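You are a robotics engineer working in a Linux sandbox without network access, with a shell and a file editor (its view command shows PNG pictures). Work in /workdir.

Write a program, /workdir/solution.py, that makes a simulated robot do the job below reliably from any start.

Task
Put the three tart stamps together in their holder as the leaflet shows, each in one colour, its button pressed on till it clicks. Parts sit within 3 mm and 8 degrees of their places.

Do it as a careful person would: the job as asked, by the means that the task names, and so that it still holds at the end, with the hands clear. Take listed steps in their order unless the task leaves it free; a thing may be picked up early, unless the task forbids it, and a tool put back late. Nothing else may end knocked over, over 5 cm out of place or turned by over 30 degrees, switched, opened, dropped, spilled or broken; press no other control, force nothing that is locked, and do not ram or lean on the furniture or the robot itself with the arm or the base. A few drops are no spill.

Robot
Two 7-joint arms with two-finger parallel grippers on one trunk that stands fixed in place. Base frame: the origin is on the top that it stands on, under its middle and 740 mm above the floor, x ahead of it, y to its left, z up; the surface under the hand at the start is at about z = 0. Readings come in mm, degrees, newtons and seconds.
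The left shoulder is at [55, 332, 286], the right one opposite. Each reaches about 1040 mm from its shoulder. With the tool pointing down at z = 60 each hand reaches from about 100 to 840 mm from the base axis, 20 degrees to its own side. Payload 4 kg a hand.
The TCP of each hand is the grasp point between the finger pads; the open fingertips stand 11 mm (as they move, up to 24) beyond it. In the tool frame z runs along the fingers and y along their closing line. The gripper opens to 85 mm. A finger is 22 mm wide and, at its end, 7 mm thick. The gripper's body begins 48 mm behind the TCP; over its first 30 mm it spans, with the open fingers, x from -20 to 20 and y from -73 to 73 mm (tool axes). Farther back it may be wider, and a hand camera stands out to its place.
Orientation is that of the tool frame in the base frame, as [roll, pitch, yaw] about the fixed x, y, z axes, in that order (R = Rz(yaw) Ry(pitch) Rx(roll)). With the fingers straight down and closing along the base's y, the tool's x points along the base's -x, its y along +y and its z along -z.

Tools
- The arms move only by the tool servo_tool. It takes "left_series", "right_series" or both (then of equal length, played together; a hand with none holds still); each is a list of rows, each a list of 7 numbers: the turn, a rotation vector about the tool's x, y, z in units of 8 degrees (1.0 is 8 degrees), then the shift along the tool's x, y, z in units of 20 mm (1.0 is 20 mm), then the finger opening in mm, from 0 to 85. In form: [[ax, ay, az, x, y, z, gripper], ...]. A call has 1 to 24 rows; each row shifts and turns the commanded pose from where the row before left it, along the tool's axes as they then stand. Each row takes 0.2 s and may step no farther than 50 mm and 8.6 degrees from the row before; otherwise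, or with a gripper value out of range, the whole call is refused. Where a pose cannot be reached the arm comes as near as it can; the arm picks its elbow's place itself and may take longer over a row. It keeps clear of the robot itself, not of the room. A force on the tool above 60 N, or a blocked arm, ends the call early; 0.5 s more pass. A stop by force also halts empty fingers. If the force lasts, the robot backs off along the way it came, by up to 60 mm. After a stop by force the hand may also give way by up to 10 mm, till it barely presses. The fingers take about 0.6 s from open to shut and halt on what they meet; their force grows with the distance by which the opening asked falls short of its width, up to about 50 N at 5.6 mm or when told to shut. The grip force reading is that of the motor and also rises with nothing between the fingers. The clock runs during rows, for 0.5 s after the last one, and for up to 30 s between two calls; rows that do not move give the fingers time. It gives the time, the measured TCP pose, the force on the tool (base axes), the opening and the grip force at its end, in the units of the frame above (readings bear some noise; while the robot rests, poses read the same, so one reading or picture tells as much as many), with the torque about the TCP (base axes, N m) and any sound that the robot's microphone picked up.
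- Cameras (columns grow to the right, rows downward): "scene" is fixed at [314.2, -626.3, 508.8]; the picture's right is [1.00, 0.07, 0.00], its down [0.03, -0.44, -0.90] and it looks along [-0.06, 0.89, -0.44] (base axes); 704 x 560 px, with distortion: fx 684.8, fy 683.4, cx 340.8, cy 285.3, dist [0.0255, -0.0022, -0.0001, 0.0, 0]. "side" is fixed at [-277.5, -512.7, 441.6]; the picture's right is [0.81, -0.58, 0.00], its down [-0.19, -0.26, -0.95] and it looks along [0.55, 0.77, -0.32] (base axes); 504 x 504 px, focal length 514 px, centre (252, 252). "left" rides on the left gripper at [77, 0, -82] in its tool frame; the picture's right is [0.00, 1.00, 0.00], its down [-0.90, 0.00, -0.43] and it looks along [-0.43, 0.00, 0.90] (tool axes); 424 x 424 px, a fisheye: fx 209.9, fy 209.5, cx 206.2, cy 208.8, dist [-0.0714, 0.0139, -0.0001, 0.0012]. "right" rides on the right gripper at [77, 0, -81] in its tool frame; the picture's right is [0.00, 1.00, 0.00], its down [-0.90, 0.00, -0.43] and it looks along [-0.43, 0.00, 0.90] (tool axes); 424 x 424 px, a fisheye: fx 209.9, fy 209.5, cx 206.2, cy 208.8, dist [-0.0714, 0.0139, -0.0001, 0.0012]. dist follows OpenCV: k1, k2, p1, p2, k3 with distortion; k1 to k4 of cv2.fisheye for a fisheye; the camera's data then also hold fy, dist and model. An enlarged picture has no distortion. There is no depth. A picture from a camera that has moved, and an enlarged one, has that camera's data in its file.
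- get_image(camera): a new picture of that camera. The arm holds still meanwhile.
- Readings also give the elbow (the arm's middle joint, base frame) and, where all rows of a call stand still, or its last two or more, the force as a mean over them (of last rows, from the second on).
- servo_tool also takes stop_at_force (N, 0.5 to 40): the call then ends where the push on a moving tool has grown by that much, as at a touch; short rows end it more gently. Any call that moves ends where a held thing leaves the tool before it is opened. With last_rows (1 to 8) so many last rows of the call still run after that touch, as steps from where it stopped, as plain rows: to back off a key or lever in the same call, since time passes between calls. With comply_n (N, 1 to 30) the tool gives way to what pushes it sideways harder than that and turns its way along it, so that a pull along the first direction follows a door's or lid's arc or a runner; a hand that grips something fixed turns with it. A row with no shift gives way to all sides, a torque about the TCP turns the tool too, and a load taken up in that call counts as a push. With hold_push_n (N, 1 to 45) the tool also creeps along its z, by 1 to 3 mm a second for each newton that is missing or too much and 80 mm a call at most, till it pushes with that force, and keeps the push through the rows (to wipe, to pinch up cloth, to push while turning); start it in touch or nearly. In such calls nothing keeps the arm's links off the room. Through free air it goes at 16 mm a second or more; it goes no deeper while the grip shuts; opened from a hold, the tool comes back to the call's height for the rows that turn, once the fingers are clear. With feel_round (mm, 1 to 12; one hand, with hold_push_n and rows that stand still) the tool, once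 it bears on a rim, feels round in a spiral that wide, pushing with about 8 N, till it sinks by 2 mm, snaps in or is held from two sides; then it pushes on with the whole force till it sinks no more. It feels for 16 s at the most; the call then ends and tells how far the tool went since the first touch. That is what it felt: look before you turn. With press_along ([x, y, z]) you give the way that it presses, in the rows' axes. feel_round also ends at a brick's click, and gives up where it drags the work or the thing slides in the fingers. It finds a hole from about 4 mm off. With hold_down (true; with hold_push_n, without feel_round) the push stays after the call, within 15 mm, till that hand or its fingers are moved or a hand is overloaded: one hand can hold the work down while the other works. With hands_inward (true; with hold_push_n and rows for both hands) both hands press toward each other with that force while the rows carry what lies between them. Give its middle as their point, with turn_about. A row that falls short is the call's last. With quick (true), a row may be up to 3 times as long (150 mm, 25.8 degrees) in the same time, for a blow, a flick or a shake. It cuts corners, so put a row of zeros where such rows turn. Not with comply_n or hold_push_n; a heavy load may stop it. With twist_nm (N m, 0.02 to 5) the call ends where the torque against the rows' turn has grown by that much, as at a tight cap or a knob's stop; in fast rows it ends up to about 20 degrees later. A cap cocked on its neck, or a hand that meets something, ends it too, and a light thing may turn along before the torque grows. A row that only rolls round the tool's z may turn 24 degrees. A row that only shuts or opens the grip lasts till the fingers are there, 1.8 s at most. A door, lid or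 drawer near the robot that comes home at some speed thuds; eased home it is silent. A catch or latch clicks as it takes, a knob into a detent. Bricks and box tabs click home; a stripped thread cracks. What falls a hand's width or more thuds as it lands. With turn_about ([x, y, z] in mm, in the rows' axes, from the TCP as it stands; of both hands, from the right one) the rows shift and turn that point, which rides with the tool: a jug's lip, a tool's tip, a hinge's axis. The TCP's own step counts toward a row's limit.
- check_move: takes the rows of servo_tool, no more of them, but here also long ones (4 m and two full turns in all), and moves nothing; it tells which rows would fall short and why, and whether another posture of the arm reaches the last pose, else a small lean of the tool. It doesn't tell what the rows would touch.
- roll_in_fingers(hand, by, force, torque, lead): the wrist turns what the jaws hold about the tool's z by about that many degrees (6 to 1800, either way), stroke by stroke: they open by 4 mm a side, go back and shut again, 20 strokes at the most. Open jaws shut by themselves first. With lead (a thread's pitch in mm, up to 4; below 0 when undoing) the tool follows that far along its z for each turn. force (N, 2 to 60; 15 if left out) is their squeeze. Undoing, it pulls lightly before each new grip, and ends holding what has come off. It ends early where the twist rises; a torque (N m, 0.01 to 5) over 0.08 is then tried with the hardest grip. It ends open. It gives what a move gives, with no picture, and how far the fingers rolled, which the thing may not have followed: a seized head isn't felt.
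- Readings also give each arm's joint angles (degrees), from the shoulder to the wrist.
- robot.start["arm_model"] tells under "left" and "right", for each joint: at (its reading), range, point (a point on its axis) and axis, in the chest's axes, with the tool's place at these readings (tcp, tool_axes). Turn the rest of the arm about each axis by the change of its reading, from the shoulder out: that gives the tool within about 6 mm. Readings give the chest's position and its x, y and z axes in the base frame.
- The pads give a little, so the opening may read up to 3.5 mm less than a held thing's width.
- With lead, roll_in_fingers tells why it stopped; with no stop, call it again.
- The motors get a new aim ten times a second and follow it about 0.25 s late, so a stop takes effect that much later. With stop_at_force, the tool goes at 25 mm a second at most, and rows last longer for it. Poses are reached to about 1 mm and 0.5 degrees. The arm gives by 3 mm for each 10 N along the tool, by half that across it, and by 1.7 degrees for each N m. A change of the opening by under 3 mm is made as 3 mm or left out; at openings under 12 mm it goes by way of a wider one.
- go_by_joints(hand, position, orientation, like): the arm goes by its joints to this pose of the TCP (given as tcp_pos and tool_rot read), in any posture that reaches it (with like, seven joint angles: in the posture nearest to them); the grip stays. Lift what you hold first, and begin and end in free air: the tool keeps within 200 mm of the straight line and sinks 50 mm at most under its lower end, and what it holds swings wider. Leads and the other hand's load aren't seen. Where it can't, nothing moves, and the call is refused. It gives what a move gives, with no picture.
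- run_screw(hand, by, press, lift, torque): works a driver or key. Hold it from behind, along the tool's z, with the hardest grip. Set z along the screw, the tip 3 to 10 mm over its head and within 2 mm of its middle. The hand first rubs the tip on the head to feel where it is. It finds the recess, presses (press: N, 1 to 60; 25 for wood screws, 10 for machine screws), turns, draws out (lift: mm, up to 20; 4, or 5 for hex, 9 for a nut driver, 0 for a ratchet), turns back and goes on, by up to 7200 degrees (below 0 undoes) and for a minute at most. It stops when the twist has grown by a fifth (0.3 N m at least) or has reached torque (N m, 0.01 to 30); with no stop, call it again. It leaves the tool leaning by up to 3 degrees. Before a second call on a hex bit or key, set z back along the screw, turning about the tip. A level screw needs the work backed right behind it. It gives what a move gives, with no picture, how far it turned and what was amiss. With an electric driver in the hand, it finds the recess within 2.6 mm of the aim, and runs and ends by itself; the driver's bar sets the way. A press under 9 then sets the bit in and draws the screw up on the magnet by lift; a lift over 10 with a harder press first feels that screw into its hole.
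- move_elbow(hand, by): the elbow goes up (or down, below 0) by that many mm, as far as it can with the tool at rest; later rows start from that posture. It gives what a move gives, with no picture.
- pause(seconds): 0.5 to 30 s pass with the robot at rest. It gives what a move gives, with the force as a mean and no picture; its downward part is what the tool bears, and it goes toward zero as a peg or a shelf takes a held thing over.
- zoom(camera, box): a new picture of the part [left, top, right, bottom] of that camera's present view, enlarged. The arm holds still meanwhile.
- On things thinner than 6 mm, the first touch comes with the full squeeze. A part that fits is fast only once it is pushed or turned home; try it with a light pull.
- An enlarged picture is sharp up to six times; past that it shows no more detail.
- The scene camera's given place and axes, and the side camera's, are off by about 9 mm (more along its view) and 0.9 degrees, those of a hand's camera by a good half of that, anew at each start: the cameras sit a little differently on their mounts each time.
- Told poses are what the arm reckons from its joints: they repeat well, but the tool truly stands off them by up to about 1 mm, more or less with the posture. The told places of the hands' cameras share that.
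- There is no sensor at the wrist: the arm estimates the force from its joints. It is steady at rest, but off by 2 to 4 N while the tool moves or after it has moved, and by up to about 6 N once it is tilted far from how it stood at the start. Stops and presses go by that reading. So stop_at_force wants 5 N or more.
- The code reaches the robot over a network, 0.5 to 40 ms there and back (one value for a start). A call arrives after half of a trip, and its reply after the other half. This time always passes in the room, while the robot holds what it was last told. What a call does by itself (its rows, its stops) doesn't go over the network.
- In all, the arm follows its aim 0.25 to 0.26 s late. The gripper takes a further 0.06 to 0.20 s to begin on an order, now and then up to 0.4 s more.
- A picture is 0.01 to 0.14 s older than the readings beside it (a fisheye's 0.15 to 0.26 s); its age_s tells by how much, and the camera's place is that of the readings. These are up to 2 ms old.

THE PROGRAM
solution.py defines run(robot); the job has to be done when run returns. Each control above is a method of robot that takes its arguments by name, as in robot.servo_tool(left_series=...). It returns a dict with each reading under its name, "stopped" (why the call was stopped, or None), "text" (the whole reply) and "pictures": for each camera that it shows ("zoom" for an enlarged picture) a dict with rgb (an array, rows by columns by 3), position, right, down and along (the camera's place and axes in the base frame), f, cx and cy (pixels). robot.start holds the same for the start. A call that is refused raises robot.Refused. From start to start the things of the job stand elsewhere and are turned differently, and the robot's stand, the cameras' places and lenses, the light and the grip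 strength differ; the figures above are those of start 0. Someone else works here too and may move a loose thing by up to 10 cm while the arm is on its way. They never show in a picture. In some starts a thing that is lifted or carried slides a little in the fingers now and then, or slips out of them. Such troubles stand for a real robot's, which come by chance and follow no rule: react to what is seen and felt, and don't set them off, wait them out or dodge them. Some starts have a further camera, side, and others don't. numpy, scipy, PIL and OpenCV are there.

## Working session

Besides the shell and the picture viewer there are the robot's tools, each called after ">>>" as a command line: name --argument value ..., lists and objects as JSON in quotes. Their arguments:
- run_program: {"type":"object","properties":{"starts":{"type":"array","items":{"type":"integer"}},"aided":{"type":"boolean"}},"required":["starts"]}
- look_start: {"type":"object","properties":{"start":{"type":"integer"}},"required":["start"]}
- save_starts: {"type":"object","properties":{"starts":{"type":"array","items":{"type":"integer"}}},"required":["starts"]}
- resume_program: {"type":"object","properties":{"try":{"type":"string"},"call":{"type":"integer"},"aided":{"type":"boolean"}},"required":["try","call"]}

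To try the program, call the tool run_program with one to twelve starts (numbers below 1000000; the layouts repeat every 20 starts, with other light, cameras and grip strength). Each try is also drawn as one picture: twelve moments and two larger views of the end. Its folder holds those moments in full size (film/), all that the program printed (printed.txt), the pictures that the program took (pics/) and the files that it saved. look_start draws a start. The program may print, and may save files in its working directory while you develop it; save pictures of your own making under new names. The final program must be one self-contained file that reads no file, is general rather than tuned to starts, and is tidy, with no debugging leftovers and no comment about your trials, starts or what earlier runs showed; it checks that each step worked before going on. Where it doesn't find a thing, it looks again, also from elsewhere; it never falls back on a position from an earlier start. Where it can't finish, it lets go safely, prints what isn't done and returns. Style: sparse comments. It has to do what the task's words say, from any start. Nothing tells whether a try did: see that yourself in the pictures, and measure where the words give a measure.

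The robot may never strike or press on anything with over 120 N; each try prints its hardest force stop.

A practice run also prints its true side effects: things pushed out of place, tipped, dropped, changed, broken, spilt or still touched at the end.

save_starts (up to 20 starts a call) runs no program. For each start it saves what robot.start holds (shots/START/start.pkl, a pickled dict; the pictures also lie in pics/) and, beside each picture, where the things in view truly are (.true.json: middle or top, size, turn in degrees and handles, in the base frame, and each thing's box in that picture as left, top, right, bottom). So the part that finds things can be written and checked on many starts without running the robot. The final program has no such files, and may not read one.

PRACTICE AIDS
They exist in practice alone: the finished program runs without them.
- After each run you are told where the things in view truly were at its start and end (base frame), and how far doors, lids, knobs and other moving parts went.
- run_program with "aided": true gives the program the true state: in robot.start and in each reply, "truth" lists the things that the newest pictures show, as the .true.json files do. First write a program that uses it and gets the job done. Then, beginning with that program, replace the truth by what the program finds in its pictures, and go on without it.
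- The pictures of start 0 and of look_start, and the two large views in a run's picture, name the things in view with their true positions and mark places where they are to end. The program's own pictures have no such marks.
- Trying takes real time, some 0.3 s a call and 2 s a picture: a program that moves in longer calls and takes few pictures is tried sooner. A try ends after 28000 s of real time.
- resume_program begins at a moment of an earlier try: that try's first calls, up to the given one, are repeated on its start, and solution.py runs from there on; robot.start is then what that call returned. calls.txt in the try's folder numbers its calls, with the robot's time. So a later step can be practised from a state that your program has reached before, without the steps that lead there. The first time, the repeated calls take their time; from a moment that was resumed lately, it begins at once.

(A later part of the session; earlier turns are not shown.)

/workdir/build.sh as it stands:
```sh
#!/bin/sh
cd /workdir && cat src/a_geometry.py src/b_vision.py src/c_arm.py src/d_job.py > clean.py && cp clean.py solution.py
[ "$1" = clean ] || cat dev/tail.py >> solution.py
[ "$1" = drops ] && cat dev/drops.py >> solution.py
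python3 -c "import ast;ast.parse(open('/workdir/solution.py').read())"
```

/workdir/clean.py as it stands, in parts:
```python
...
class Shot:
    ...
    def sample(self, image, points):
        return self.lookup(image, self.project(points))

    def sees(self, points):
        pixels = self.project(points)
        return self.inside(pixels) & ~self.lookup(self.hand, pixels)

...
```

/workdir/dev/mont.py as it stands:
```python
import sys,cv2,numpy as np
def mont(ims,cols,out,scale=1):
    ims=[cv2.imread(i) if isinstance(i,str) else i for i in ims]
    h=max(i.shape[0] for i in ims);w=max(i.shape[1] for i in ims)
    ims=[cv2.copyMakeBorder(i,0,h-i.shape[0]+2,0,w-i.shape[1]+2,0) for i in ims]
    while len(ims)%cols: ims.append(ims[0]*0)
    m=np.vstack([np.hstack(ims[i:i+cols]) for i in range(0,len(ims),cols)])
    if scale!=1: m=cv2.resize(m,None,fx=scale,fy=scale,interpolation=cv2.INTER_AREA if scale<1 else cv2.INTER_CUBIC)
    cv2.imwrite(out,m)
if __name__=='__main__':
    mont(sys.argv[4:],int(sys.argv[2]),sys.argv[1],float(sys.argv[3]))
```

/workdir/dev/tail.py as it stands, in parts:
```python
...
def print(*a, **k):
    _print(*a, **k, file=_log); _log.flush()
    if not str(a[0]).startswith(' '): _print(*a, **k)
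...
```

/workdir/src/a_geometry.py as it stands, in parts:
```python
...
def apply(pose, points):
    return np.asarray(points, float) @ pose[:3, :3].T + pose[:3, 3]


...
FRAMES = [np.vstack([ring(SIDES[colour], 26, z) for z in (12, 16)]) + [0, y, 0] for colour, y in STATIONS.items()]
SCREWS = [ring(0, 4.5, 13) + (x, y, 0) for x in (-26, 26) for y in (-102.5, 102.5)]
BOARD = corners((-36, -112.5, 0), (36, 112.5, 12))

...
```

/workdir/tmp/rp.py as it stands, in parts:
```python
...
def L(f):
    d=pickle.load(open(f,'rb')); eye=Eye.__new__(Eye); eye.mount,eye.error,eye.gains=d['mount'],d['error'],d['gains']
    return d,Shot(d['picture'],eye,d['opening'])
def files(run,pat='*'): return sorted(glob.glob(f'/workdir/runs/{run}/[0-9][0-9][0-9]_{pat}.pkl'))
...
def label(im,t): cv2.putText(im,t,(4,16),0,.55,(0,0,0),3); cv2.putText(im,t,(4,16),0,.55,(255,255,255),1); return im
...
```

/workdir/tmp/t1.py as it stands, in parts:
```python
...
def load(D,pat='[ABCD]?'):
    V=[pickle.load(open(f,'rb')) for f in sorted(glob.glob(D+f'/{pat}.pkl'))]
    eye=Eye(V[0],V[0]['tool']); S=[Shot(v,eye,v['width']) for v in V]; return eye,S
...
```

```bash
cd /workdir && sed -n 1,340p src/d_job.py
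```

```text
SAFE_HEIGHT = 104
CARRY_GAP = 15
# Camera stations (x, y, heading) from which the table is looked over.
SURVEYS = (((200, -150, 90), (420, 20, 90), (400, 320, 90), (220, 200, 90)),
           ((260, -60, 50), (380, 150, 50), (260, 280, 70), (180, 120, 130), (400, -200, 90), (330, -330, 45)))
MAST_BRACKET = np.mgrid[0:73:8, -30:31:10, 76:113:12].reshape(3, -1).T
LEANS = (0, 10, 20, 30, 40, 50, 58, -10, -20, -30, -38, -48)
# Height over its seat at which a part is still free, and the most at which it counts as in.
HOVER = {'plunger': 9, 'shell': 48, 'spring': 35, 'button': 13}
ENTERED = {'plunger': 3, 'shell': 2, 'spring': 6, 'button': 4.5}
# Offsets that are tried one after another where a part catches.
WIGGLES = [np.zeros(3)] + [rot('z', first + angle)[0] * radius for radius, first in ((1.2, 0), (2, 30), (2.6, 0))
                           for angle in (0, 120, 240, 60, 180, 300)]

Plan = namedtuple('Plan', 'part grasp width place')


def clearance(pose, boxes, cloud):
    """The least distance from boxes that ride with the tool to the cloud, up to 20 mm."""
    points = apply(inverse(pose), cloud)
    points = points[((points > boxes.min((0, 1)) - 20) & (points < boxes.max((0, 1)) + 20)).all(1)][:, None]
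    gaps = np.maximum(np.maximum(boxes[:, 0] - points, points - boxes[:, 1]), 0)
    return np.sqrt((gaps ** 2).sum(2).min(initial=400))


def lowest(pose, boxes):
    return pose[2, 3] + (boxes * pose[2, :3]).min(1).sum(1).min()


def aloft(pose, boxes):
    return raised(pose, max(0, SAFE_HEIGHT - lowest(pose, boxes)))


def viewpoint(pose, point, boxes):
    """A pose turned like pose from which the camera sees point past the fingers."""
    for distance in range(0, 400, 5):
        view = frame(point, pose[:3, :3]) @ frame(-np.array([35, 0, 115]) - distance * np.array([-.21, 0, .98]))
        if lowest(view, boxes) >= SAFE_HEIGHT:
            break
    return view


def laden(held, width):
    """The boxes of the hand and of the part that it holds."""
    return np.concatenate([hand_boxes(width), [[held.points.min(0), held.points.max(0)]]])


def skimming(way, boxes, cloud):
    """The way, sunk as low as the things under it allow."""
    poses, drops = [way[0], *path(way, 18, 7)], []
    for pose in poses:
        needed, drop = min(CARRY_GAP, clearance(pose, boxes, cloud)), 0
        while lowest(pose, boxes) - drop > CARRY_GAP + 5 and clearance(raised(pose, -drop - 5), boxes, cloud) >= needed:
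            drop += 5
        drops.append(drop)
    return [raised(pose, -drop) for pose, drop in zip(poses, minimum_filter1d(drops, 3))]


def grasp_pose(point, width, heading, lean, depth):
    """The fingertips pass point by depth; near the table they take it with their lower corner."""
    sine, cosine, room = abs(np.sin(np.radians(lean))), np.cos(np.radians(lean)), point[2] - 3.2
    corner = np.clip((11 * sine + 3 * cosine - room) / max(sine, .1), 0, 7)
    depth = min(depth, (room - (11 - corner) * sine) / cosine)
    return tool(point, heading, lean) @ frame((np.sign(lean) * corner, 0, depth - fingertip(width)))


def grasps(part, rough):
    """(awkwardness, pose, width) of the ways to take a part: across its axis, or if rough in any way."""
    kind, standing = KINDS[part.kind], not 15 < part.tilt < 165
    if rough or standing and not (part.kind == 'shell' and part.sides):
        headings = range(0, 360, 15)
    elif standing:
        headings = azimuth(part.pose[:3, 1]) + np.arange(0, 360, 360 / part.sides)
    else:
        headings = azimuth(part.axis) + np.array([0, 180])
    for heading in headings:
        ahead, across, _ = rot('z', heading).T
        span = (part.points - part.middle) @ across
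        width = np.ptp(span) if rough or part.kind == 'shell' and not standing else kind.width
        if rough:
            points = [part.middle + across * (span.max() + span.min()) / 2 + ahead * shift for shift in (0, 8, -8)]
        else:
            points = [part.grip_point + part.axis * shift for shift in ((0,) if standing else (0, 5))]
        for (rank, point), lean, depth in product(enumerate(points), LEANS, (10, 3, -2)):
            awkward = 2 * (abs(lean - 5) / 12) ** 2 + 4 * (10 - depth) + 5 * rank
            yield awkward, grasp_pose(point, width, heading, lean, depth), width


def seatings(held, seat):
    for yaw in np.arange(0, 360, 360 / (held.sides or 18)):
        yield 0, seat @ frame(turn=rot('z', yaw)) @ inverse(held.pose)


def set_downs(held, width, leans, spots):
    """(awkwardness, pose) of the ways to put the held part on a free spot; leans have an awkwardness each."""
    for awkward, lean in leans:
        if not -55 < lean < 70:
            continue
        pose = tool((0, 0, 0), 0, lean)
        part = held.at(pose @ held.pose)
        foot = part.points[:, 2].min()
        gap = max(0, foot - lowest(pose, hand_boxes(width)[:6]) + 3)
        for spot, heading in product(spots if gap < 4 else (), range(-40, 180, 20)):
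            turn = rot('z', heading)
            # A part on its side is best left pointing the way from which it can be stood up.
            askew = abs(wrapped(azimuth(turn @ part.axis) - 60)) / 6 * (part.tilt > 15)
            yield (awkward + 10 * gap + askew,
                   frame((*(spot - turn @ part.middle)[:2], gap - foot), turn) @ pose)


def rightings(held):
    """(awkwardness, lean) that leave the held part upright, or else on its side."""
    upright, lying = np.degrees(np.arctan2(held.axis[0], -held.axis[2])), KINDS[held.kind].lying_tilt
    return [(awkward, wrapped(upright + way * tilt)) for way in (1, -1)
            for awkward, tilt in ((0, 0), (25, 9), (250, lying), (275, lying + 12))]


def follow(grasp, part, seen):
    """The grasp, moved along with the part; it turns with it only where that matters."""
    turn = azimuth(seen.pose[:3, :3] @ part.pose[0, :3])
    if part.tilt < 15:
        turn = wrapped(turn, 360 / part.sides) if part.kind == 'shell' and part.sides else 0
    return frame(seen.grip_point, rot('z', turn)) @ frame(-part.grip_point) @ grasp


def squared(held):
    """The part as the closing pads leave it: centred between them, its axis along them."""
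    axis = held.axis * (1, 0, 1) / np.hypot(*held.axis[::2])
    straighten = about(held.grip_point, nudge((0, 0, 0), np.degrees(np.cross(held.axis, axis))))
    return held.at(frame((0, -held.grip_point[1], 0)) @ straighten @ held.pose)


class Job:
    def __init__(self, robot):
        self.arm = Arm(robot)
        self.holder = None
        self.loose = []
        self.stamps = {colour: [] for colour in STATIONS}
        self.survey, self.known, self.clutter = [], [], MAST_BRACKET
        self.held = self.basis = self.origin = None
        self.missing = None
        self.bias = np.zeros(3)

    # What is where

    def seat(self, kind, colour):
        return self.holder @ frame((0, STATIONS[colour], KINDS[kind].seat))

    def seated(self, kind, colour):
        return Part(kind, 'steel' if kind == 'spring' else colour, self.seat(kind, colour))

    def parts(self):
        return self.loose + [part for stamp in self.stamps.values() for part in stamp]

    def cloud(self, without=None):
        board = np.mgrid[-36:37:6, -112:113:7, 12:13].reshape(3, -1).T
        rims = [resampled([*loop, loop[0]], 5) for loop in (solid[len(solid) // 2:] for solid in FRAMES)]
        parts = [apply(part.pose, surface_of(part.kind, part.colour)) for part in self.parts() if part is not without]
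        return np.vstack([self.clutter, apply(self.holder, np.vstack([board, *rims])), *parts])

    def note(self, found):
        """Takes newly seen parts into the list of loose ones, the best sighting of each."""
        placed = {str(part) for stamp in self.stamps.values() for part in stamp if part.kind != 'spring'}
        for part in sorted(found, key=lambda part: part.score):
            if str(part) not in placed:
                self.loose = [old for old in self.loose if np.linalg.norm(old.middle - part.middle) > 12
                              and (str(old) != str(part) or part.kind == 'spring')] + [part]

    def lose(self, part, why):
        self.loose = [other for other in self.loose if other is not part]
        self.missing = part
        raise Trouble(f'the {part} {why}')

    def map_clutter(self, shots, parts):
        self.survey += shots
        self.known += [solid for part in parts for solid in part.placed]
        self.clutter = np.vstack([find_clutter(self.survey, [apply(self.holder, BOARD), *self.known]), MAST_BRACKET])

    def look_round(self, stations):
        arm, shots = self.arm, []
        for x, y, heading in stations:
            pose = tool((0, 0, 0), heading, 25)
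            pose = frame((x, y, 430) - (pose @ arm.eye.mount)[:3, 3]) @ pose
            if self.go_high(pose):
                for left in (-15, -315):
                    tile = corners((-110, left, 0), (240, left + 330, 0)) @ rot('z', heading).T + (x, y, 0)
                    shots.append(arm.shoot(tile))
        return shots

    def get_bearings(self):
        arm, shots = self.arm, []
        for stations in SURVEYS:
            shots += self.look_round(stations)
            arm.eye.balance(shots)
            shots = [shot.again() for shot in shots]
            holder = find_holder(shots)
            if holder is not None:
                break
        else:
            raise Trouble('the holder was not found')
        views = []
        for heading, lean, height in ((100, 22, 190), (160, 0, 150), (70, -12, 170), (10, 18, 140), (-20, 0, 210)):
            pose = tool(apply(holder, (0, 0, height)), heading, lean) @ frame((-30, 0, 0))
            if arm.reaches([pose]):
                arm.move(pose, rest=3)
                views.append(arm.shoot(apply(holder, BOARD)))
        for _ in range(2):
            holder, score = calibrate(arm.eye, holder, [view.again() for view in views])
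        if score < .6:
            raise Trouble('the holder could not be measured')
        self.holder, shots = holder, [shot.again() for shot in shots]
        self.note([part for shot in shots for part in find_parts(shot)])
        self.map_clutter(shots, self.loose)

    # Looking for a part that is not where it was

    def viewpoints(self, point, leans, back=0):
        boxes = self.boxes()
        views = [viewpoint(tool(point, heading, lean), point, boxes) @ frame((.21 * back, 0, -back))
                 for heading in range(-40, 181, 20) for lean in leans]
        return [view for view in views if self.arm.strain(view) < 40 and clearance(view, boxes, self.clutter) > 12]

    def visit(self, views):
        """Goes to the first of the views that can be reached, and takes those tried off the list."""
        while views:
            route = self.route(views.pop(0))
            if route:
                self.arm.move(*route, rest=3)
                return True
        return False

    def alike(self, colour):
        fittings = [apply(self.holder, solid) for solid in FRAMES + SCREWS] if colour == 'steel' else []
        return fittings + [solid for part in self.parts() if part.colour == colour for solid in part.placed]

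    def examine(self, wanted, spot):
        """Looks at spot from several sides; gives the part if that is what lies there."""
        arm, views, rays = self.arm, [], [np.array([0, 0, -1])]
        poses = self.viewpoints(spot, (-25, -10, 20, 50))
        others = [solid for part in self.parts() for solid in part.placed]

        def sameness(pose):
            ray = spot - (pose @ arm.eye.mount)[:3, 3]
            return max(ray @ other for other in rays) / np.linalg.norm(ray) + arm.strain(pose) / 300

        for _ in range(5):
            poses.sort(key=sameness)
            if len(views) == 4 or not self.visit(poses):
                break
            shot = arm.shoot(disc(spot, 28 + wanted.height / 2, (0, spot[2] + wanted.height)))
            rays.append(shot.ray(shot.project(spot)))
            view = stray_view(shot, wanted.colour, spot, self.alike(wanted.colour), others)
            if view[1].sum() > 40 * shot.scale(spot) ** 2:
                views.append(view)
            elif len(rays) > 2 and not views:
                break
        if len(views) < 2:
            return None
        part = locate(wanted, views)
        print('    examine', part.middle.round(1), round(part.tilt), round(azimuth(part.axis)), round(part.score, 2), len(views))
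        if part.score < .6:
            return None
        self.map_clutter([view[0] for view in views], [part])
        return part

    def search(self, wanted, near):
        """Looks for the part round near, if that is known, and then all over the table."""
        arm, tried = self.arm, []
        for stations in ([None] if near is not None else []) + list(SURVEYS):
            if stations:
                shots = self.look_round(stations)
                self.survey += shots
            elif self.visit(sorted(self.viewpoints(near * (1, 1, 0), (10, 25), 150), key=arm.strain)):
                shots = [arm.shoot(disc(near, 170, (0,)))]
            else:
                continue
            ground = [apply(self.holder, BOARD)] + [solid for part in self.parts() for solid in part.placed]
            spots = [shot.on_level(centroid(blob), 15) for shot in shots for blob, _ in blobs(
                shot, wanted.colour, shot.silhouette(self.alike(wanted.colour), 4), shot.silhouette(ground))]
            spots.sort(key=lambda spot: np.linalg.norm(spot - (self.holder[:3, 3] if near is None else near))
                       + 200 * (np.linalg.norm(self.clutter - spot, axis=1).min() < 20))
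            for spot in spots:
                if len(tried) < 8 and all(np.linalg.norm(spot - other) > 25 for other in tried):
                    tried.append(spot)
                    part = self.examine(wanted, spot)
                    if part is not None:
                        self.note([part])
                        return True
        return False

    # Moving about

    def boxes(self):
        return laden(self.held, self.arm.width) if self.held else hand_boxes(self.arm.opening)

    def ways(self, start, goal, boxes):
        """Ways from over start to over goal that pass above the parts and keep clear of tall things."""
        tall = self.clutter[self.clutter[:, 2] > SAFE_HEIGHT - 20]
        ends = aloft(start, boxes), aloft(goal, boxes)
        hub = [aloft(frame(apply(self.holder, (0, 0, 150)), end[:3, :3]), boxes) for end in ends]
        needed = min(12, *(clearance(end, boxes, tall) - 1 for end in ends))
        for between in ([], hub[:1], hub[1:], hub):
            way = [ends[0], *between, ends[1]]
            if all(clearance(pose, boxes, tall) >= needed for pose in path(way, 20, 10)):
                yield way

    def route(self, goal):
        for way in self.ways(self.arm.aim, goal, self.boxes()):
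            if self.arm.reaches([*way, goal]):
                return [*way, goal]
        return None

    def travel(self, goal):
        if not self.visit([goal]):
            raise Trouble('there is no free way for the hand')

    def carry(self, goal):
        """Takes the held part to goal, low over the table."""
        route = self.route(goal)
        if not route:
            raise Trouble(f'there is no free way for the {self.held}')
        way = skimming(route[:-1], self.boxes(), self.cloud())
        self.arm.move(way[0], step=10)
        self.arm.move(*way[1:], goal, step=20, rest=2)

    def go_high(self, pose):
        arm = self.arm
        if self.holder is not None and arm.aim[2, 3] < 280:
            self.travel(tool(apply(self.holder, (0, 0, 300)), heading_of(pose), 10))
        way = [raised(arm.aim, max(0, 300 - arm.aim[2, 3])), pose]
        if not arm.reaches(way):
            return False
        arm.move(*way, rest=3)
        return True

    # Planning

    def cost(self, pose, width, cloud):
```

```bash
cd /workdir && sed -n 341,680p src/d_job.py; cat tmp/rp.py
```

```text
        """How awkward it is to open or shut the fingers at pose."""
        strain = self.arm.strain(pose) + self.arm.strain(raised(pose, 90)) / 2
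        boxes = hand_boxes(min(width + 13, 85))
        if strain == np.inf or lowest(pose, boxes[6:]) < 8:
            return np.inf
        gap = clearance(pose, boxes, cloud)
        return strain + 150 / (gap - 1.5) if gap > 2 else np.inf

    def plan(self, part, placings, seat=None, rough=False):
        """The best way to take the part and put it in one of the poses that placings(held, grasp, width) gives."""
        arm, cloud, known, options = self.arm, self.cloud(without=part), {}, []
        cloud = cloud[cloud[:, 2] > np.linalg.norm(cloud[:, None, :2] - [part.middle[:2], self.holder[:2, 3]],
                                                   axis=2).min(1) - 400]
        twins = [part]
        if part.kind == 'spring' and part.tilt > 15:
            twins.append(part.at(part.pose @ nudge((0, 0, part.height), (180, 0, 0))))
        ways = [(awkward + self.cost(grasp, width, cloud), twin, grasp, width)
                for twin in twins for awkward, grasp, width in grasps(twin, rough)]
        for cost, twin, grasp, width in sorted(ways, key=lambda way: way[0])[:100 if rough else None]:
            if cost == np.inf:
                break
            for awkward, place in placings(twin.at(inverse(grasp) @ twin.pose), grasp, width):
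                key = round(heading_of(place) / 8), round(lean_of(place) / 3), *np.round(place[:3, 3] / (25, 25, 4))
                if key not in known:
                    known[key] = self.cost(place, width, cloud)
                turn = abs(heading_of(place) - heading_of(grasp))
                options.append((cost + awkward + known[key] + turn / 30, Plan(twin, grasp, width, place)))
        refused = []
        for cost, plan in sorted(options, key=lambda option: option[0]):
            if cost == np.inf or len(refused) > 60:
                break
            if not any(np.allclose(pose[:3, :3], end[:3, :3], atol=.06) and np.allclose(pose, end, atol=15)
                       for pose in refused for end in (plan.grasp, plan.place)):
                fault = self.fault(plan, seat, cloud)
                if fault is None:
                    part.pose = plan.part.pose
                    return plan._replace(part=part)
                refused.append(fault)
        return None

    def fault(self, plan, seat, cloud):
        """The end of the plan that the arm cannot get to, if any."""
        arm, (part, grasp, width, place) = self.arm, plan
        empty, full = hand_boxes(min(width + 14, 85)), laden(part.at(inverse(grasp) @ part.pose), width)
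        ends = [(grasp, viewpoint(grasp, part.middle, empty)),
                (place, aloft(place, empty) if seat is None else viewpoint(place, seat[:3, 3], empty))]
        for end, view in ends:
            way = next(self.ways(arm.aim, view, empty), None)
            shaft = [view, *path([end, aloft(end, empty)], 15, 10)]
            if way is None or min(clearance(pose, empty, cloud) for pose in shaft) < 2 \
                    or not arm.reaches([*way, aloft(end, empty), end]):
                return end
        fetch, bring = next(self.ways(arm.aim, grasp, empty), None), next(self.ways(grasp, place, full), None)
        return None if fetch and bring and arm.reaches([*fetch, grasp, *bring, place]) else place

    def plan_seating(self, part, seat):
        return self.plan(part, lambda held, grasp, width: seatings(held, seat), seat) if part.tilt < 12 else None

    def plan_righting(self, part):
        """A way to stand the part on a free spot, or to get it nearer to that."""
        low = self.cloud(without=part)
        grid = np.mgrid[160:460:20, -140:340:20, 0:1].reshape(3, -1).T
        room = KDTree(low[low[:, 2] < 40, :2]).query(grid[:, :2])[0]
        spots = []
        for spot in grid[np.argsort(np.linalg.norm(grid - part.middle, axis=1) / 12 - np.minimum(room, 75))]:
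            if len(spots) < 4 and all(np.linalg.norm(spot - other) > 70 for other in spots):
                spots.append(spot)
        return self.plan(part, lambda held, grasp, width: set_downs(held, width, rightings(held), spots)) \
            or self.plan(part, lambda held, grasp, width: set_downs(held, width, [(0, lean_of(grasp))], spots), rough=True)

    # Taking

    def confirm(self, part):
        """The part as it lies now, seen from the present viewpoint."""
        shot = self.arm.shoot(disc(part.middle, 80, (0, 30)))
        found = find_parts(shot) if part.tilt < 12 else []
        near = [other for other in found if str(other) == str(part) and np.linalg.norm(other.middle - part.middle) < 10]
        seen = max((measured(guess, shot) for guess in [part, *near]), key=lambda guess: guess.score)
        if seen.score < .28:
            self.lose(part, 'is not where it was')
        self.loose = [other for other in self.loose if other is not part]
        self.note([other for other in found if other.score > .85 and other not in near])
        self.note([seen])
        return seen

    def take(self, plan):
        arm = self.arm
        arm.opening = min(plan.width + 14, 85)
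        self.travel(viewpoint(plan.grasp, plan.part.middle, self.boxes()))
        seen = self.confirm(plan.part)
        grasp = follow(plan.grasp, plan.part, seen)
        if clearance(grasp, self.boxes(), self.cloud(without=seen)) < .5:
            raise Trouble(f'something is in the way beside the {seen}')
        over = raised(grasp, seen.points[:, 2].max() + 8 - lowest(grasp, self.boxes()[:6]))
        arm.move(aloft(raised(over, 10), self.boxes()), raised(over, 10), step=14)
        arm.move(over, step=4, rest=3)
        part = measured(seen, arm.shoot(np.vstack([seen.points + way for way in corners((-8, -8, 0), (8, 8, 0))])))
        if part.score < .22:
            self.lose(seen, 'is not where it was')
        grasp = follow(grasp, seen, part)
        arm.move(raised(grasp, over[2, 3] - grasp[2, 3]), step=4)
        if arm.lower(raised(grasp, 2)) and arm.pose[2, 3] > grasp[2, 3] + 3:
            self.lose(seen, 'could not be reached by the fingers')
        arm.settle(grasp, apply(inverse(grasp), part.grip_point))
        held = part.at(inverse(arm.pose) @ part.pose)
        arm.grip(0)
        if arm.width < 4 or part.tilt < 12 and abs(arm.width - plan.width) > 2.5:
            self.lose(seen, f'was not gripped (the opening reads {arm.width:.1f} mm)')
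        self.loose.remove(seen)
        self.held, self.origin = squared(held) if abs(held.axis[1]) < .3 else held, grasp

    def hold_shot(self):
        points = apply(self.arm.pose, self.held.points)
        return self.arm.shoot(np.vstack([points + way for way in corners((-3, -3, -14), (3, 3, 4))]))

    def study_hold(self):
        """Measures the part in the fingers while it still rests on its support, as a basis for seeing a slide."""
        shot, held = self.hold_shot(), self.held
        resting = held.at(shot.tool @ held.pose)
        x, score = polish(held.bodies, lambda x, shot: inverse(shot.camera) @ slid(resting, x), (1, 1, 3), shot,
                          shot.hand, 2 * shot.scale(resting.middle))
        print('    study', x.round(2), round(score, 2))
        if score > .3:
            self.held = held.at(inverse(shot.tool) @ slid(resting, x))
        self.basis = in_fingers(self.held, shot, False)

    def has_slid(self):
        """Looks at the held part, and takes any slide in the fingers into account."""
        if self.arm.width < 4:
            raise Trouble(f'the {self.held} slipped from the fingers')
        now = in_fingers(self.basis, self.hold_shot(), True)
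        if not now.sides:
            now.pose = now.pose @ nudge((0, 0, 0), (0, 0, -azimuth((inverse(self.basis.pose) @ now.pose)[:3, 0])))
        moved = np.abs(now.points - self.basis.points).max()
        print('    hold', (now.middle - self.basis.middle).round(2), round(moved, 2), round(self.basis.score, 2), round(now.score, 2))
        if moved < 1.2 or now.score < .3:
            return False
        self.held, self.basis = self.held.at(now.pose @ inverse(self.basis.pose) @ self.held.pose), now
        return True

    def release(self):
        """Opens the fingers and rises; the part counts as missing until it is seen again."""
        arm = self.arm
        if self.held:
            self.missing, self.held = self.held.at(arm.pose @ self.held.pose), None
        if arm.opening < arm.width + 5:
            arm.grip(max(arm.width, 8) + 13)
        arm.move(aloft(raised(arm.aim, 20), self.boxes()), step=10)

    def set_down(self, place):
        self.carry(raised(place, CARRY_GAP))
        self.arm.lower(raised(place, -1), 2)
        self.release()

    def let_go(self):
        """Puts a held part back where it was taken, or failing that down where it is."""
        arm = self.arm
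        if self.held and arm.width > 4 and 'left the tool' not in (arm.reading['stopped'] or ''):
            try:
                return self.set_down(self.origin)
            except Trouble:
                arm.lower(raised(arm.aim, -lowest(arm.aim, self.boxes())))
        self.release()

    # Placing

    def station_shot(self, colour):
        middle = self.seat('plunger', colour)[:3, 3]
        return self.arm.shoot(np.vstack([disc(middle, 38, (12, 45)), disc(middle, 16, (95,))]))

    def in_place(self, part, colour, shot):
        """The part as the shot shows it on its seat, or None."""
        seen = measured(part, shot)
        tilt = tilted(seen, shot).tilt if part.kind == 'plunger' else 0
        off = np.linalg.norm((seen.pose - self.seat(part.kind, colour))[:3, 3])
        print('    placed', (seen.pose[:2, 3] - self.seat(part.kind, colour)[:2, 3]).round(2), round(tilt, 1), round(seen.score, 2))
        return seen if seen.score > .34 and off < 4 and tilt < 3.5 else None

    def sight(self, kind, colour):
        """The seat for the next part, as the camera sees it now from what is already there."""
        shot, seat, stamp = self.station_shot(colour), self.seat(kind, colour), self.stamps[colour]
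        if not stamp:
            solids = [FRAMES[list(STATIONS).index(colour)] - (0, STATIONS[colour], KINDS[kind].seat)]
            x, _ = fit(solids, lambda x, shot: inverse(shot.camera) @ seat @ nudge((x[0], x[1], 0), (0, 0, x[2])),
                       (1.5, 1.5, 2), [(shot, filled_in(shot.masks['white']), shot.hand)], 12)
            return seat @ nudge((x[0], x[1], 0), (0, 0, x[2]))
        base = self.in_place(stamp[-1], colour, shot)
        if base is None:
            self.lose(stamp.pop(), 'is no longer in place')
        if base.kind == 'spring':
            base = measured(stamp[-2], shot, shot.silhouette([disc(seat[:3, 3], 7, (50, 81))], 3))
        return raised(base.pose, seat[2, 3] - base.pose[2, 3])

    def fit_part(self, plan, colour):
        arm, kind = self.arm, plan.part.kind
        arm.opening = plan.width + 14
        self.travel(viewpoint(plan.place, self.seat(kind, colour)[:3, 3], self.boxes()))
        seat = self.sight(kind, colour)
        self.take(plan)
        self.study_hold()
        yaw = azimuth((inverse(seat) @ plan.place @ self.held.pose)[:3, 0])
        seat = seat @ frame(turn=rot('z', yaw - wrapped(yaw, 360 / self.held.sides) if self.held.sides else yaw))
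        self.carry(raised(seat @ inverse(self.held.pose), HOVER[kind] + 10))
        self.has_slid()
        arm.snapped = False
        place = self.insert(seat)
        snapped = kind == 'button' and self.press(place, self.held.pose[:3, 3])
        self.release()
        self.travel(viewpoint(arm.aim, seat[:3, 3], self.boxes()))
        if not self.accept(self.missing.at(seat), colour, snapped):
            raise Trouble(f'the {plan.part} is not on its seat')

    def accept(self, part, colour, snapped):
        """Counts the part as fitted if it is seen on its seat and, for a button, has snapped on."""
        part = self.in_place(part, colour, self.station_shot(colour))
        if part is None or part.kind == 'button' and not snapped and not self.press_on_top(part):
            return False
        self.stamps[colour].append(part)
        self.missing = None
        return True

    def insert(self, seat):
        """Lowers the part onto seat, feeling round where it catches, and gives the tool's pose for it."""
        arm, kind = self.arm, self.held.kind
        height, caught, wiggles = HOVER[kind], -np.inf, list(WIGGLES)
        for _ in range(len(WIGGLES) + 3):
            shift = self.bias + wiggles[0]
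            place = frame(shift) @ seat @ inverse(self.held.pose)
            arm.settle(raised(place, height), self.held.pose[:3, 3])
            if height < 14 or not arm.lower(raised(place, 9), 2):
                arm.lower(raised(place, -3), 1)
            height = (arm.pose @ self.held.pose)[2, 3] - seat[2, 3]
            print('    touch', True, round(height, 2), shift[:2].round(1), (arm.pose @ self.held.pose)[:2, 3] - seat[:2, 3], arm.force)
            if height < ENTERED[kind]:
                self.bias = (self.bias + shift) / 2
                return place
            arm.move(raised(place, height + 3), step=3, rest=2)
            if abs(height - caught) < 3 or not self.has_slid():
                wiggles = wiggles[1:] + wiggles[:1]
            caught, height = height, (arm.aim @ self.held.pose)[2, 3] - seat[2, 3]
        raise Trouble(f'the {self.held} would not go on')

    def press(self, place, point):
        """Presses straight down, making up for the arm's sideways give; tells whether the button snapped."""
        arm, start, rest = self.arm, self.arm.aim, self.arm.force
        while not arm.snapped:
            drift = apply(place, point) - apply(arm.pose, point) + .15 * (arm.force - rest)
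            arm.play([frame((*np.clip(.8 * drift[:2], -1.5, 1.5), -3)) @ arm.aim] * 3)
            print('      press', (apply(arm.pose, point) - apply(place, point)).round(1), arm.force, arm.snapped)
            if arm.reading['stopped']:
                arm.aim = arm.pose
                break
            if arm.force[2] > 52 or arm.pose[2, 3] < place[2, 3] - 6 or arm.aim[2, 3] < place[2, 3] - 42:
                break
        arm.move(raised(start, arm.pose[2, 3] - start[2, 3]), step=6, rest=2)
        return arm.snapped

    def press_on_top(self, button):
        arm, cloud, tip = self.arm, self.cloud(), np.array([0, 0, fingertip(0)])
        poses = [tool(apply(button.pose, (0, 0, button.height)), heading, 0) @ frame(-tip) for heading in range(0, 180, 15)]
        place = min(poses, key=lambda pose: self.cost(pose, 0, cloud))
        arm.grip(0)
        arm.snapped = False
        self.travel(raised(place, 15))
        arm.settle(raised(place, 12), tip)
        snapped = arm.lower(raised(place, -4), 1) and self.press(place, tip)
        self.release()
        return snapped

    # The job

    def to_do(self):
        return [(kind, colour) for rank, kind in enumerate(STEPS) for colour, stamp in self.stamps.items()
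                if len(stamp) <= rank]

    def find_again(self, part):
        """Looks first on the seat that the part was nearest to, then round about."""
        for kind, colour in self.to_do():
            seated = self.seated(kind, colour)
            if str(seated) == str(part) and STEPS[len(self.stamps[colour])] == kind \
                    and np.linalg.norm((seated.middle - part.middle)[:2]) < 15 \
                    and self.visit(sorted(self.viewpoints(seated.pose[:3, 3], (0, 10)), key=self.arm.strain)) \
                    and self.accept(seated, colour, False):
                return
        self.missing = None
        self.search(part, part.middle)

    def advance(self, kind, colour):
        """Does the next thing toward fitting that part; tells whether there was any."""
        if self.missing:
            self.find_again(self.missing)
            return True
        seated = self.seated(kind, colour)
        wanted = sorted((part for part in self.loose if str(part) == str(seated)),
                        key=lambda part: np.linalg.norm(part.middle - self.holder[:3, 3]))
        for part in wanted:
            plan = self.plan_seating(part, seated.pose)
            if plan:
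                self.fit_part(plan, colour)
                return True
        for part in wanted:
            plan = self.plan_righting(part)
            if plan:
                self.take(plan)
                self.set_down(plan.place)
                return True
        self.loose = [part for part in self.loose if part not in wanted]
        return self.search(seated, wanted[0].middle if wanted else None)

    def work(self):
        rounds = Counter()
        while self.to_do():
            step = self.to_do()[0]
            rounds[step] += 1
            try:
                if rounds[step] > 16 or not self.advance(*step):
                    return
            except Trouble as trouble:
                print(f'Trouble: {trouble}')
                self.let_go()


def run(robot):
    park_left(robot)
    job = Job(robot)
    try:
        job.get_bearings()
        job.work()
        job.go_high(tool((280, 0, 320), 90, 10))
    except Trouble as trouble:
        print(f'Stopped: {trouble}')
    left = ', '.join(f'{kind} of the {colour} stamp' for kind, colour in job.to_do())
    print(f'Not done: {left}' if left else 'All three stamps are put together.')
import sys,glob,pickle,time,os; sys.path.insert(0,'/workdir/dev')
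exec(''.join(open('/workdir/src/'+f).read() for f in sorted(os.listdir('/workdir/src'))))
from mont import mont
np.set_printoptions(precision=2,suppress=True,linewidth=170)
LENS=pickle.load(open('/workdir/shots/0/start.pkl','rb'))
def L(f):
    d=pickle.load(open(f,'rb')); eye=Eye.__new__(Eye); eye.mount,eye.error,eye.gains=d['mount'],d['error'],d['gains']
    return d,Shot(d['picture'],eye,d['opening'])
def files(run,pat='*'): return sorted(glob.glob(f'/workdir/runs/{run}/[0-9][0-9][0-9]_{pat}.pkl'))
def paint(s):
    im=np.zeros_like(s.rgb)
    for k,c in (('wood',(60,80,100)),('steel',(255,120,0)),('white',(255,255,255)),('yellow',(0,255,255)),('green',(0,200,0)),('orange',(0,90,255))): im[s.masks[k]]=c
    im[s.hand]//=2
    return im
def draw(s,solids,im=None,c=(255,0,0)):
    im=s.rgb[...,::-1].copy() if im is None else im
    for q in solids: cv2.polylines(im,[cv2.convexHull(np.round(s.project(q)*16).astype(np.int32))],True,c,1,cv2.LINE_AA,4)
    return im
def label(im,t): cv2.putText(im,t,(4,16),0,.55,(0,0,0),3); cv2.putText(im,t,(4,16),0,.55,(255,255,255),1); return im
def sheet(run,lo,hi,cols=6,scale=.7,out='/workdir/tmp/a.png'):
    ims=[]
    for f in files(run):
        if lo<=int(os.path.basename(f)[:3])<hi:
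            d,s=L(f); ims.append(label(s.rgb[...,::-1].copy(),os.path.basename(f)[:-4]))
    mont(ims,cols,out,scale)
def jobat(run,n,survey=(0,8)):
    F=files(run); d,s=L(F[n])
    job=Job.__new__(Job); arm=Arm.__new__(Arm); job.arm=arm
    arm.aim=s.tool; arm.opening=85.; arm.eye=s.eye; arm.reaches=lambda g:True
    arm.shoulder=np.add(LENS['chest position'],LENS['arm_model']['right']['point'][1])
    job.holder=d['holder']; job.held=None
    job.stamps={c:[Part(*p) for p in v] for c,v in d['stamps'].items()}
    S=[Shot(L(f)[0]['picture'],s.eye,85) for f in F[survey[0]:survey[1]]]
    keep=job.stamps
    if survey[0]==0: job.stamps={c:[] for c in keep}
    job.take_stock(S); job.stamps=keep; job.loose=[Part(*p) for p in d['loose']]
    return job,S,d
def plot(job,marks=(),out='/workdir/tmp/a.png'):
    im=np.full((1000,1100,3),255,np.uint8); px=lambda p:(int(680-p[1]),int(780-p[0]))
    c=job.cloud(); c=c[np.argsort(c[:,2])]
    for p in c: cv2.circle(im,px(p),3,tuple(int(v) for v in cv2.applyColorMap(np.uint8([[min(255,p[2]*2)]]),cv2.COLORMAP_JET)[0,0]),-1)
    for p in job.loose: cv2.putText(im,p.colour[0]+p.kind[:2],px(p.middle+(0,-15,0)),0,.5,(0,0,0),1)
    cv2.imwrite(out,im)
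if __name__=='__main__': sheet(sys.argv[1],int(sys.argv[2]),int(sys.argv[3]),*[eval(a) for a in sys.argv[4:]])
```

```bash
cd /workdir && python3 - <<'E'
import json,glob
for s in range(20):
    f=glob.glob(f'shots/{s}/pics/*scene*.true.json')
    if not f: f=glob.glob(f'shots/{s}/**/*.true.json',recursive=True)
    d=json.load(open(f[0]))
    if s==0: print(type(d), (list(d.keys()) if isinstance(d,dict) else d[0]))
    T=d if isinstance(d,list) else d.get('things')
    for t in T:
        if 'holder' in t['name']: print(s,t['name'],t.get('centre'),t.get('size'),t.get('yaw'))
E
cat tmp/t12.py; ls runs | tail -30
```

```text
<class 'dict'> ['time_s', 'things']
from rp import *
ims=[]
d,_=L(files('014_start40')[26]); s=_
d2,s2=L(files('015_start47')[80]); p=[Part(*p) for p in d2['loose'] if p[0]=='button'][0]; m=measured(p,s2); print('47',m.middle,m.score)
for run,n in (('015_start58',29),('015_start58',31),('015_start58',24)):
    d,s=L(files(run)[n]); b=Part(*d['basis']); t0=time.time(); now=in_fingers(b,s,True); h=now.at(s.tool@now.pose)
    T=min([t for t in d['truth'] if h.kind in t['name']],key=lambda t:np.linalg.norm(t['centre']-h.middle))
    print(n,h.middle-T['centre'],wrapped(azimuth(h.pose[:3,0])-T['yaw'],30),now.score,time.time()-t0)
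    ims.append(draw(s,h.placed))
for run,n in (('013_start43',8),('015_start58',11),('014_start56',10),('015_start47',9),('015_start52',8)):
    d,s=L(files(run)[n]); ims.append(draw(s,[apply(L(files(run)[13])[0]['holder'],q) for q in SCREWS],paint(s)))
mont(ims,4,'/workdir/tmp/a.png',.8)
003_start0
004_start0
005_start0
006_start0
007_start0
008_start0
009_start20
009_start33
010_start22
010_start24
010_start27
010_start29
010_start30
010_start35
010_start36
010_start37
010_start38
010_start39
011_start41
012_start41
012_start42
012_start43
013_start43
013_start44
014_start40
014_start50
014_start56
015_start47
015_start52
015_start58
```

```bash
cd /workdir && python3 - <<'E'
import json,glob
for s in range(20):
    f=glob.glob(f'shots/{s}/**/*.true.json',recursive=True)
    d=json.load(open(f[0]))
    T=d.get('things')
    if s==0: print([t['name'] for t in T])
    for t in T:
        if not any(k in t['name'] for k in ('plunger','shell','spring','button')) and s<3: print(s,t['name'],t.get('centre'),t.get('size'),t.get('yaw'))
E
cd tmp && cat > t13.py <<'E'
from rp import *
ims=[]
for run in ('013_start43','013_start44','014_start40','014_start50','014_start56','015_start47','015_start52','015_start58'):
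    F=files(run); H=L(F[14])[0]['holder']; e=L(F[14])[1].eye
    best=None
    for f in F[8:11]:
        d,s=L(f); s.eye.error=e.error
        g=np.mgrid[-50:50:.5,-140:140:.5,12:13].transpose(1,2,3,0)[:,:,0]
        P=apply(H,g); ok=s.sees(P).mean()
        if best is None or ok>best[0]: best=(ok,s.sample(s.rgb,P)[...,::-1].copy())
    im=best[1]
    cv2.rectangle(im,(int((140-112.5)*2),int((50-36)*2)),(int((140+112.5)*2),int((50+36)*2)),(255,0,0),1)
    ims.append(label(im,run))
cv2.imwrite('a.png',np.vstack([np.hstack(ims[i:i+2]) for i in range(0,8,2)]))
E
python3 t13.py
```

```text
['yellow stamp plunger', 'yellow stamp shell', 'stamp spring', 'green stamp plunger', 'green stamp shell', 'stamp spring', 'orange stamp plunger', 'orange stamp shell', 'stamp spring', 'yellow stamp button', 'green stamp button', 'orange stamp button', 'tart stamp leaflet', 'brass thumb nut', 'bearing block', 'brass thumb nut']
0 tart stamp leaflet [560.0, 87.0, 133.0] [420.0, 193.0, 265.0] -92.0
0 brass thumb nut [320.0, -147.0, 9.0] [26.0, 26.0, 18.0] -90.0
0 bearing block [230.0, -154.0, 15.0] [15.0, 55.0, 30.0] -90.0
0 brass thumb nut [320.0, -205.0, 9.0] [26.0, 26.0, 18.0] -90.0
1 tart stamp leaflet [611.0, 52.0, 133.0] [420.0, 193.0, 265.0] -89.0
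1 brass thumb nut [370.0, -147.0, 9.0] [26.0, 26.0, 18.0] -90.0
1 bearing block [280.0, -154.0, 15.0] [15.0, 55.0, 30.0] -90.0
1 brass thumb nut [370.0, -205.0, 9.0] [26.0, 26.0, 18.0] -90.0
2 brass thumb nut [370.0, -147.0, 9.0] [26.0, 26.0, 18.0] -90.0
2 bearing block [280.0, -154.0, 15.0] [15.0, 55.0, 30.0] -90.0
2 tart stamp leaflet [607.0, 255.0, 133.0] [420.0, 193.0, 265.0] -92.0
2 brass thumb nut [370.0, -205.0, 9.0] [26.0, 26.0, 18.0] -90.0
```

View /workdir/tmp/a.png

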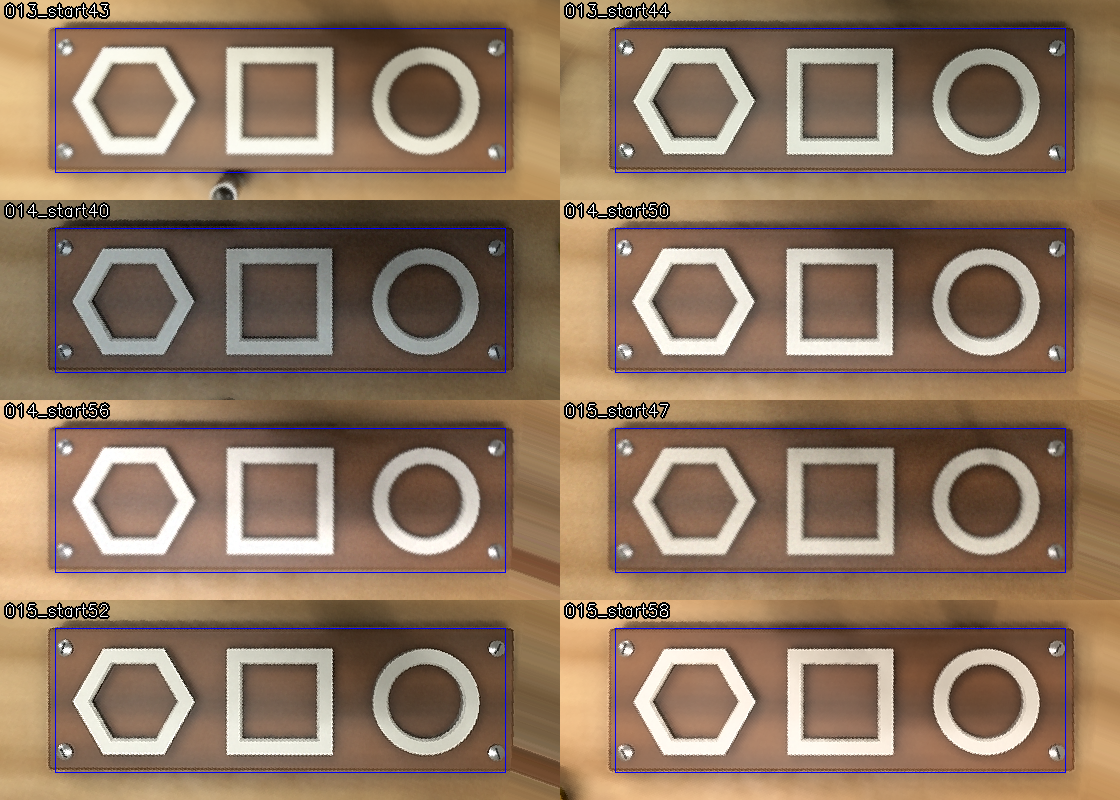

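```bash
cd /workdir && sed -i 's/for y in (-102.5, 102.5)/for y in (-108, 108)/; s/BOARD = corners((-36, -112.5, 0), (36, 112.5, 12))/BOARD = corners((-36, -116, 0), (36, 116, 12))/' src/a_geometry.py && sed -i 's/np.mgrid\[-36:37:6, -112:113:7, 12:13\]/np.mgrid[-35:35:13j, -116:116:34j, 12:12:1j]/' src/d_job.py && grep -n "mgrid\[-35" src/d_job.py && ./build.sh && python3 -c "
import numpy as np;print(np.__version__, np.mgrid[-35:35:13j, -116:116:34j, 12:12:1j].reshape(3,-1).T[[0,-1]])"; ls runs/014_start40 | head -20; grep -n "" runs/014_start40/calls.txt | sed -n '1,3p'
```

```text
158:        board = np.mgrid[-35:35:13j, -116:116:34j, 12:12:1j].reshape(3, -1).T
2.3.5 [[ -35. -116.   12.]
 [  35.  116.   12.]]
000_look_round.pkl
001_look_round.pkl
002_look_round.pkl
003_look_round.pkl
004_look_round.pkl
005_look_round.pkl
006_look_round.pkl
007_look_round.pkl
008_get_bearings.pkl
009_get_bearings.pkl
010_get_bearings.pkl
011_get_bearings.pkl
012_get_bearings.pkl
013_confirm.pkl
014_take.pkl
015_study_hold.pkl
016_has_slid.pkl
017_sight.pkl
018_put.pkl
019_confirm.pkl
1:1 3.0 s go_by_joints
2:2 7.8 s servo_tool
3:3 7.8 s zoom
```

>>> run_program --starts '[40,58]' --aided true

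```text
start 40: the program ran to its end; ended at 641 s after 519 calls; force stops 0; side effects: none; picture: runs/016_start40/film.png
truly, at the start (base frame, mm): yellow stamp plunger middle [226.0, 303.0, 34.0], turned -106.0 degrees; yellow stamp shell middle [151.0, 51.0, 17.0], turned 164.0 degrees; stamp spring middle [419.0, 256.0, 11.0], turned 87.0 degrees; green stamp plunger middle [319.0, 389.0, 34.0], turned 167.0 degrees; green stamp shell middle [330.0, -63.0, 17.0], turned -92.0 degrees; stamp spring middle [80.0, 60.0, 11.0], turned 15.0 degrees; orange stamp plunger middle [326.0, 109.0, 34.0], turned 176.0 degrees; orange stamp shell middle [402.0, -106.0, 17.0], turned -37.0 degrees; stamp spring middle [113.0, 132.0, 11.0], turned -28.0 degrees; yellow stamp button middle [159.0, 260.0, 10.0], turned 113.0 degrees; green stamp button middle [338.0, 196.0, 10.0], turned -6.0 degrees; orange stamp button middle [335.0, 53.0, 10.0], turned 125.0 degrees; tart stamp leaflet middle [560.0, 87.0, 133.0], turned -92.0 degrees; brass thumb nut middle [320.0, -147.0, 9.0], turned -90.0 degrees; bearing block middle [230.0, -154.0, 15.0], turned -90.0 degrees; brass thumb nut middle [320.0, -205.0, 9.0], turned -90.0 degrees
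truly, at the end (base frame, mm): yellow stamp plunger middle [251.0, 212.0, 46.0], turned -112.0 degrees; yellow stamp shell middle [251.0, 211.0, 33.0], turned 164.0 degrees; stamp spring middle [250.0, 68.0, 61.0], turned 167.0 degrees; green stamp plunger middle [250.0, 139.0, 46.0], turned 180.0 degrees; green stamp shell middle [251.0, 139.0, 33.0], turned -90.0 degrees; stamp spring middle [251.0, 139.0, 61.0], turned 15.0 degrees; orange stamp plunger middle [250.0, 68.0, 46.0], turned 150.0 degrees; orange stamp shell middle [250.0, 68.0, 33.0], turned -90.0 degrees; stamp spring middle [251.0, 211.0, 61.0], turned -29.0 degrees; yellow stamp button middle [251.0, 212.0, 83.0], turned 113.0 degrees; green stamp button middle [250.0, 139.0, 83.0], turned -7.0 degrees; orange stamp button middle [250.0, 68.0, 83.0], turned 125.0 degrees; brass thumb nut middle [320.0, -147.0, 9.0], turned -90.0 degrees; bearing block middle [230.0, -154.0, 15.0], turned -90.0 degrees; bearing block middle [230.0, -206.0, 15.0], turned -90.0 degrees; brass thumb nut middle [320.0, -205.0, 9.0], turned -90.0 degrees
All three stamps are put together.
real s 616 calls 519 shots 88

start 58: the program ran to its end; ended at 633 s after 512 calls; force stops 0; side effects: none; picture: runs/016_start58/film.png
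truly, at the start (base frame, mm): yellow stamp plunger middle [388.0, 283.0, 34.0], turned -157.0 degrees; yellow stamp shell middle [153.0, 239.0, 17.0], turned -157.0 degrees; stamp spring middle [275.0, 323.0, 11.0], turned 137.0 degrees; green stamp plunger middle [151.0, 339.0, 34.0], turned 94.0 degrees; green stamp shell middle [161.0, 108.0, 17.0], turned -18.0 degrees; stamp spring middle [441.0, -46.0, 11.0], turned -8.0 degrees; orange stamp plunger middle [339.0, 406.0, 34.0], turned -140.0 degrees; orange stamp shell middle [450.0, 101.0, 17.0], turned 40.0 degrees; stamp spring middle [377.0, -83.0, 11.0], turned 12.0 degrees; yellow stamp button middle [355.0, -14.0, 10.0], turned 82.0 degrees; green stamp button middle [227.0, 196.0, 10.0], turned 59.0 degrees; orange stamp button middle [381.0, 125.0, 10.0], turned -166.0 degrees; tart stamp leaflet middle [609.0, 112.0, 133.0], turned -89.0 degrees; brass thumb nut middle [370.0, -147.0, 9.0], turned -90.0 degrees; bearing block middle [280.0, -154.0, 15.0], turned -90.0 degrees; brass thumb nut middle [370.0, -205.0, 9.0], turned -90.0 degrees
truly, at the end (base frame, mm): yellow stamp plunger middle [300.0, 211.0, 46.0], turned -158.0 degrees; yellow stamp shell middle [300.0, 211.0, 33.0], turned -157.0 degrees; stamp spring middle [300.0, 211.0, 61.0], turned 137.0 degrees; green stamp plunger middle [300.0, 139.0, 46.0], turned 90.0 degrees; green stamp shell middle [300.0, 139.0, 33.0], turned 0.0 degrees; stamp spring middle [300.0, 140.0, 61.0], turned 18.0 degrees; orange stamp plunger middle [300.0, 68.0, 46.0], turned -90.0 degrees; orange stamp shell middle [300.0, 68.0, 33.0], turned -30.0 degrees; stamp spring middle [300.0, 68.0, 61.0], turned -7.0 degrees; yellow stamp button middle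 [300.0, 211.0, 83.0], turned 82.0 degrees; green stamp button middle [300.0, 139.0, 83.0], turned 60.0 degrees; orange stamp button middle [300.0, 68.0, 83.0], turned -166.0 degrees; bearing block middle [280.0, -154.0, 15.0], turned -90.0 degrees; brass thumb nut middle [370.0, -147.0, 9.0], turned -90.0 degrees; bearing block middle [280.0, -206.0, 15.0], turned -90.0 degrees; brass thumb nut middle [370.0, -205.0, 9.0], turned -90.0 degrees
All three stamps are put together.
real s 625 calls 512 shots 86
```

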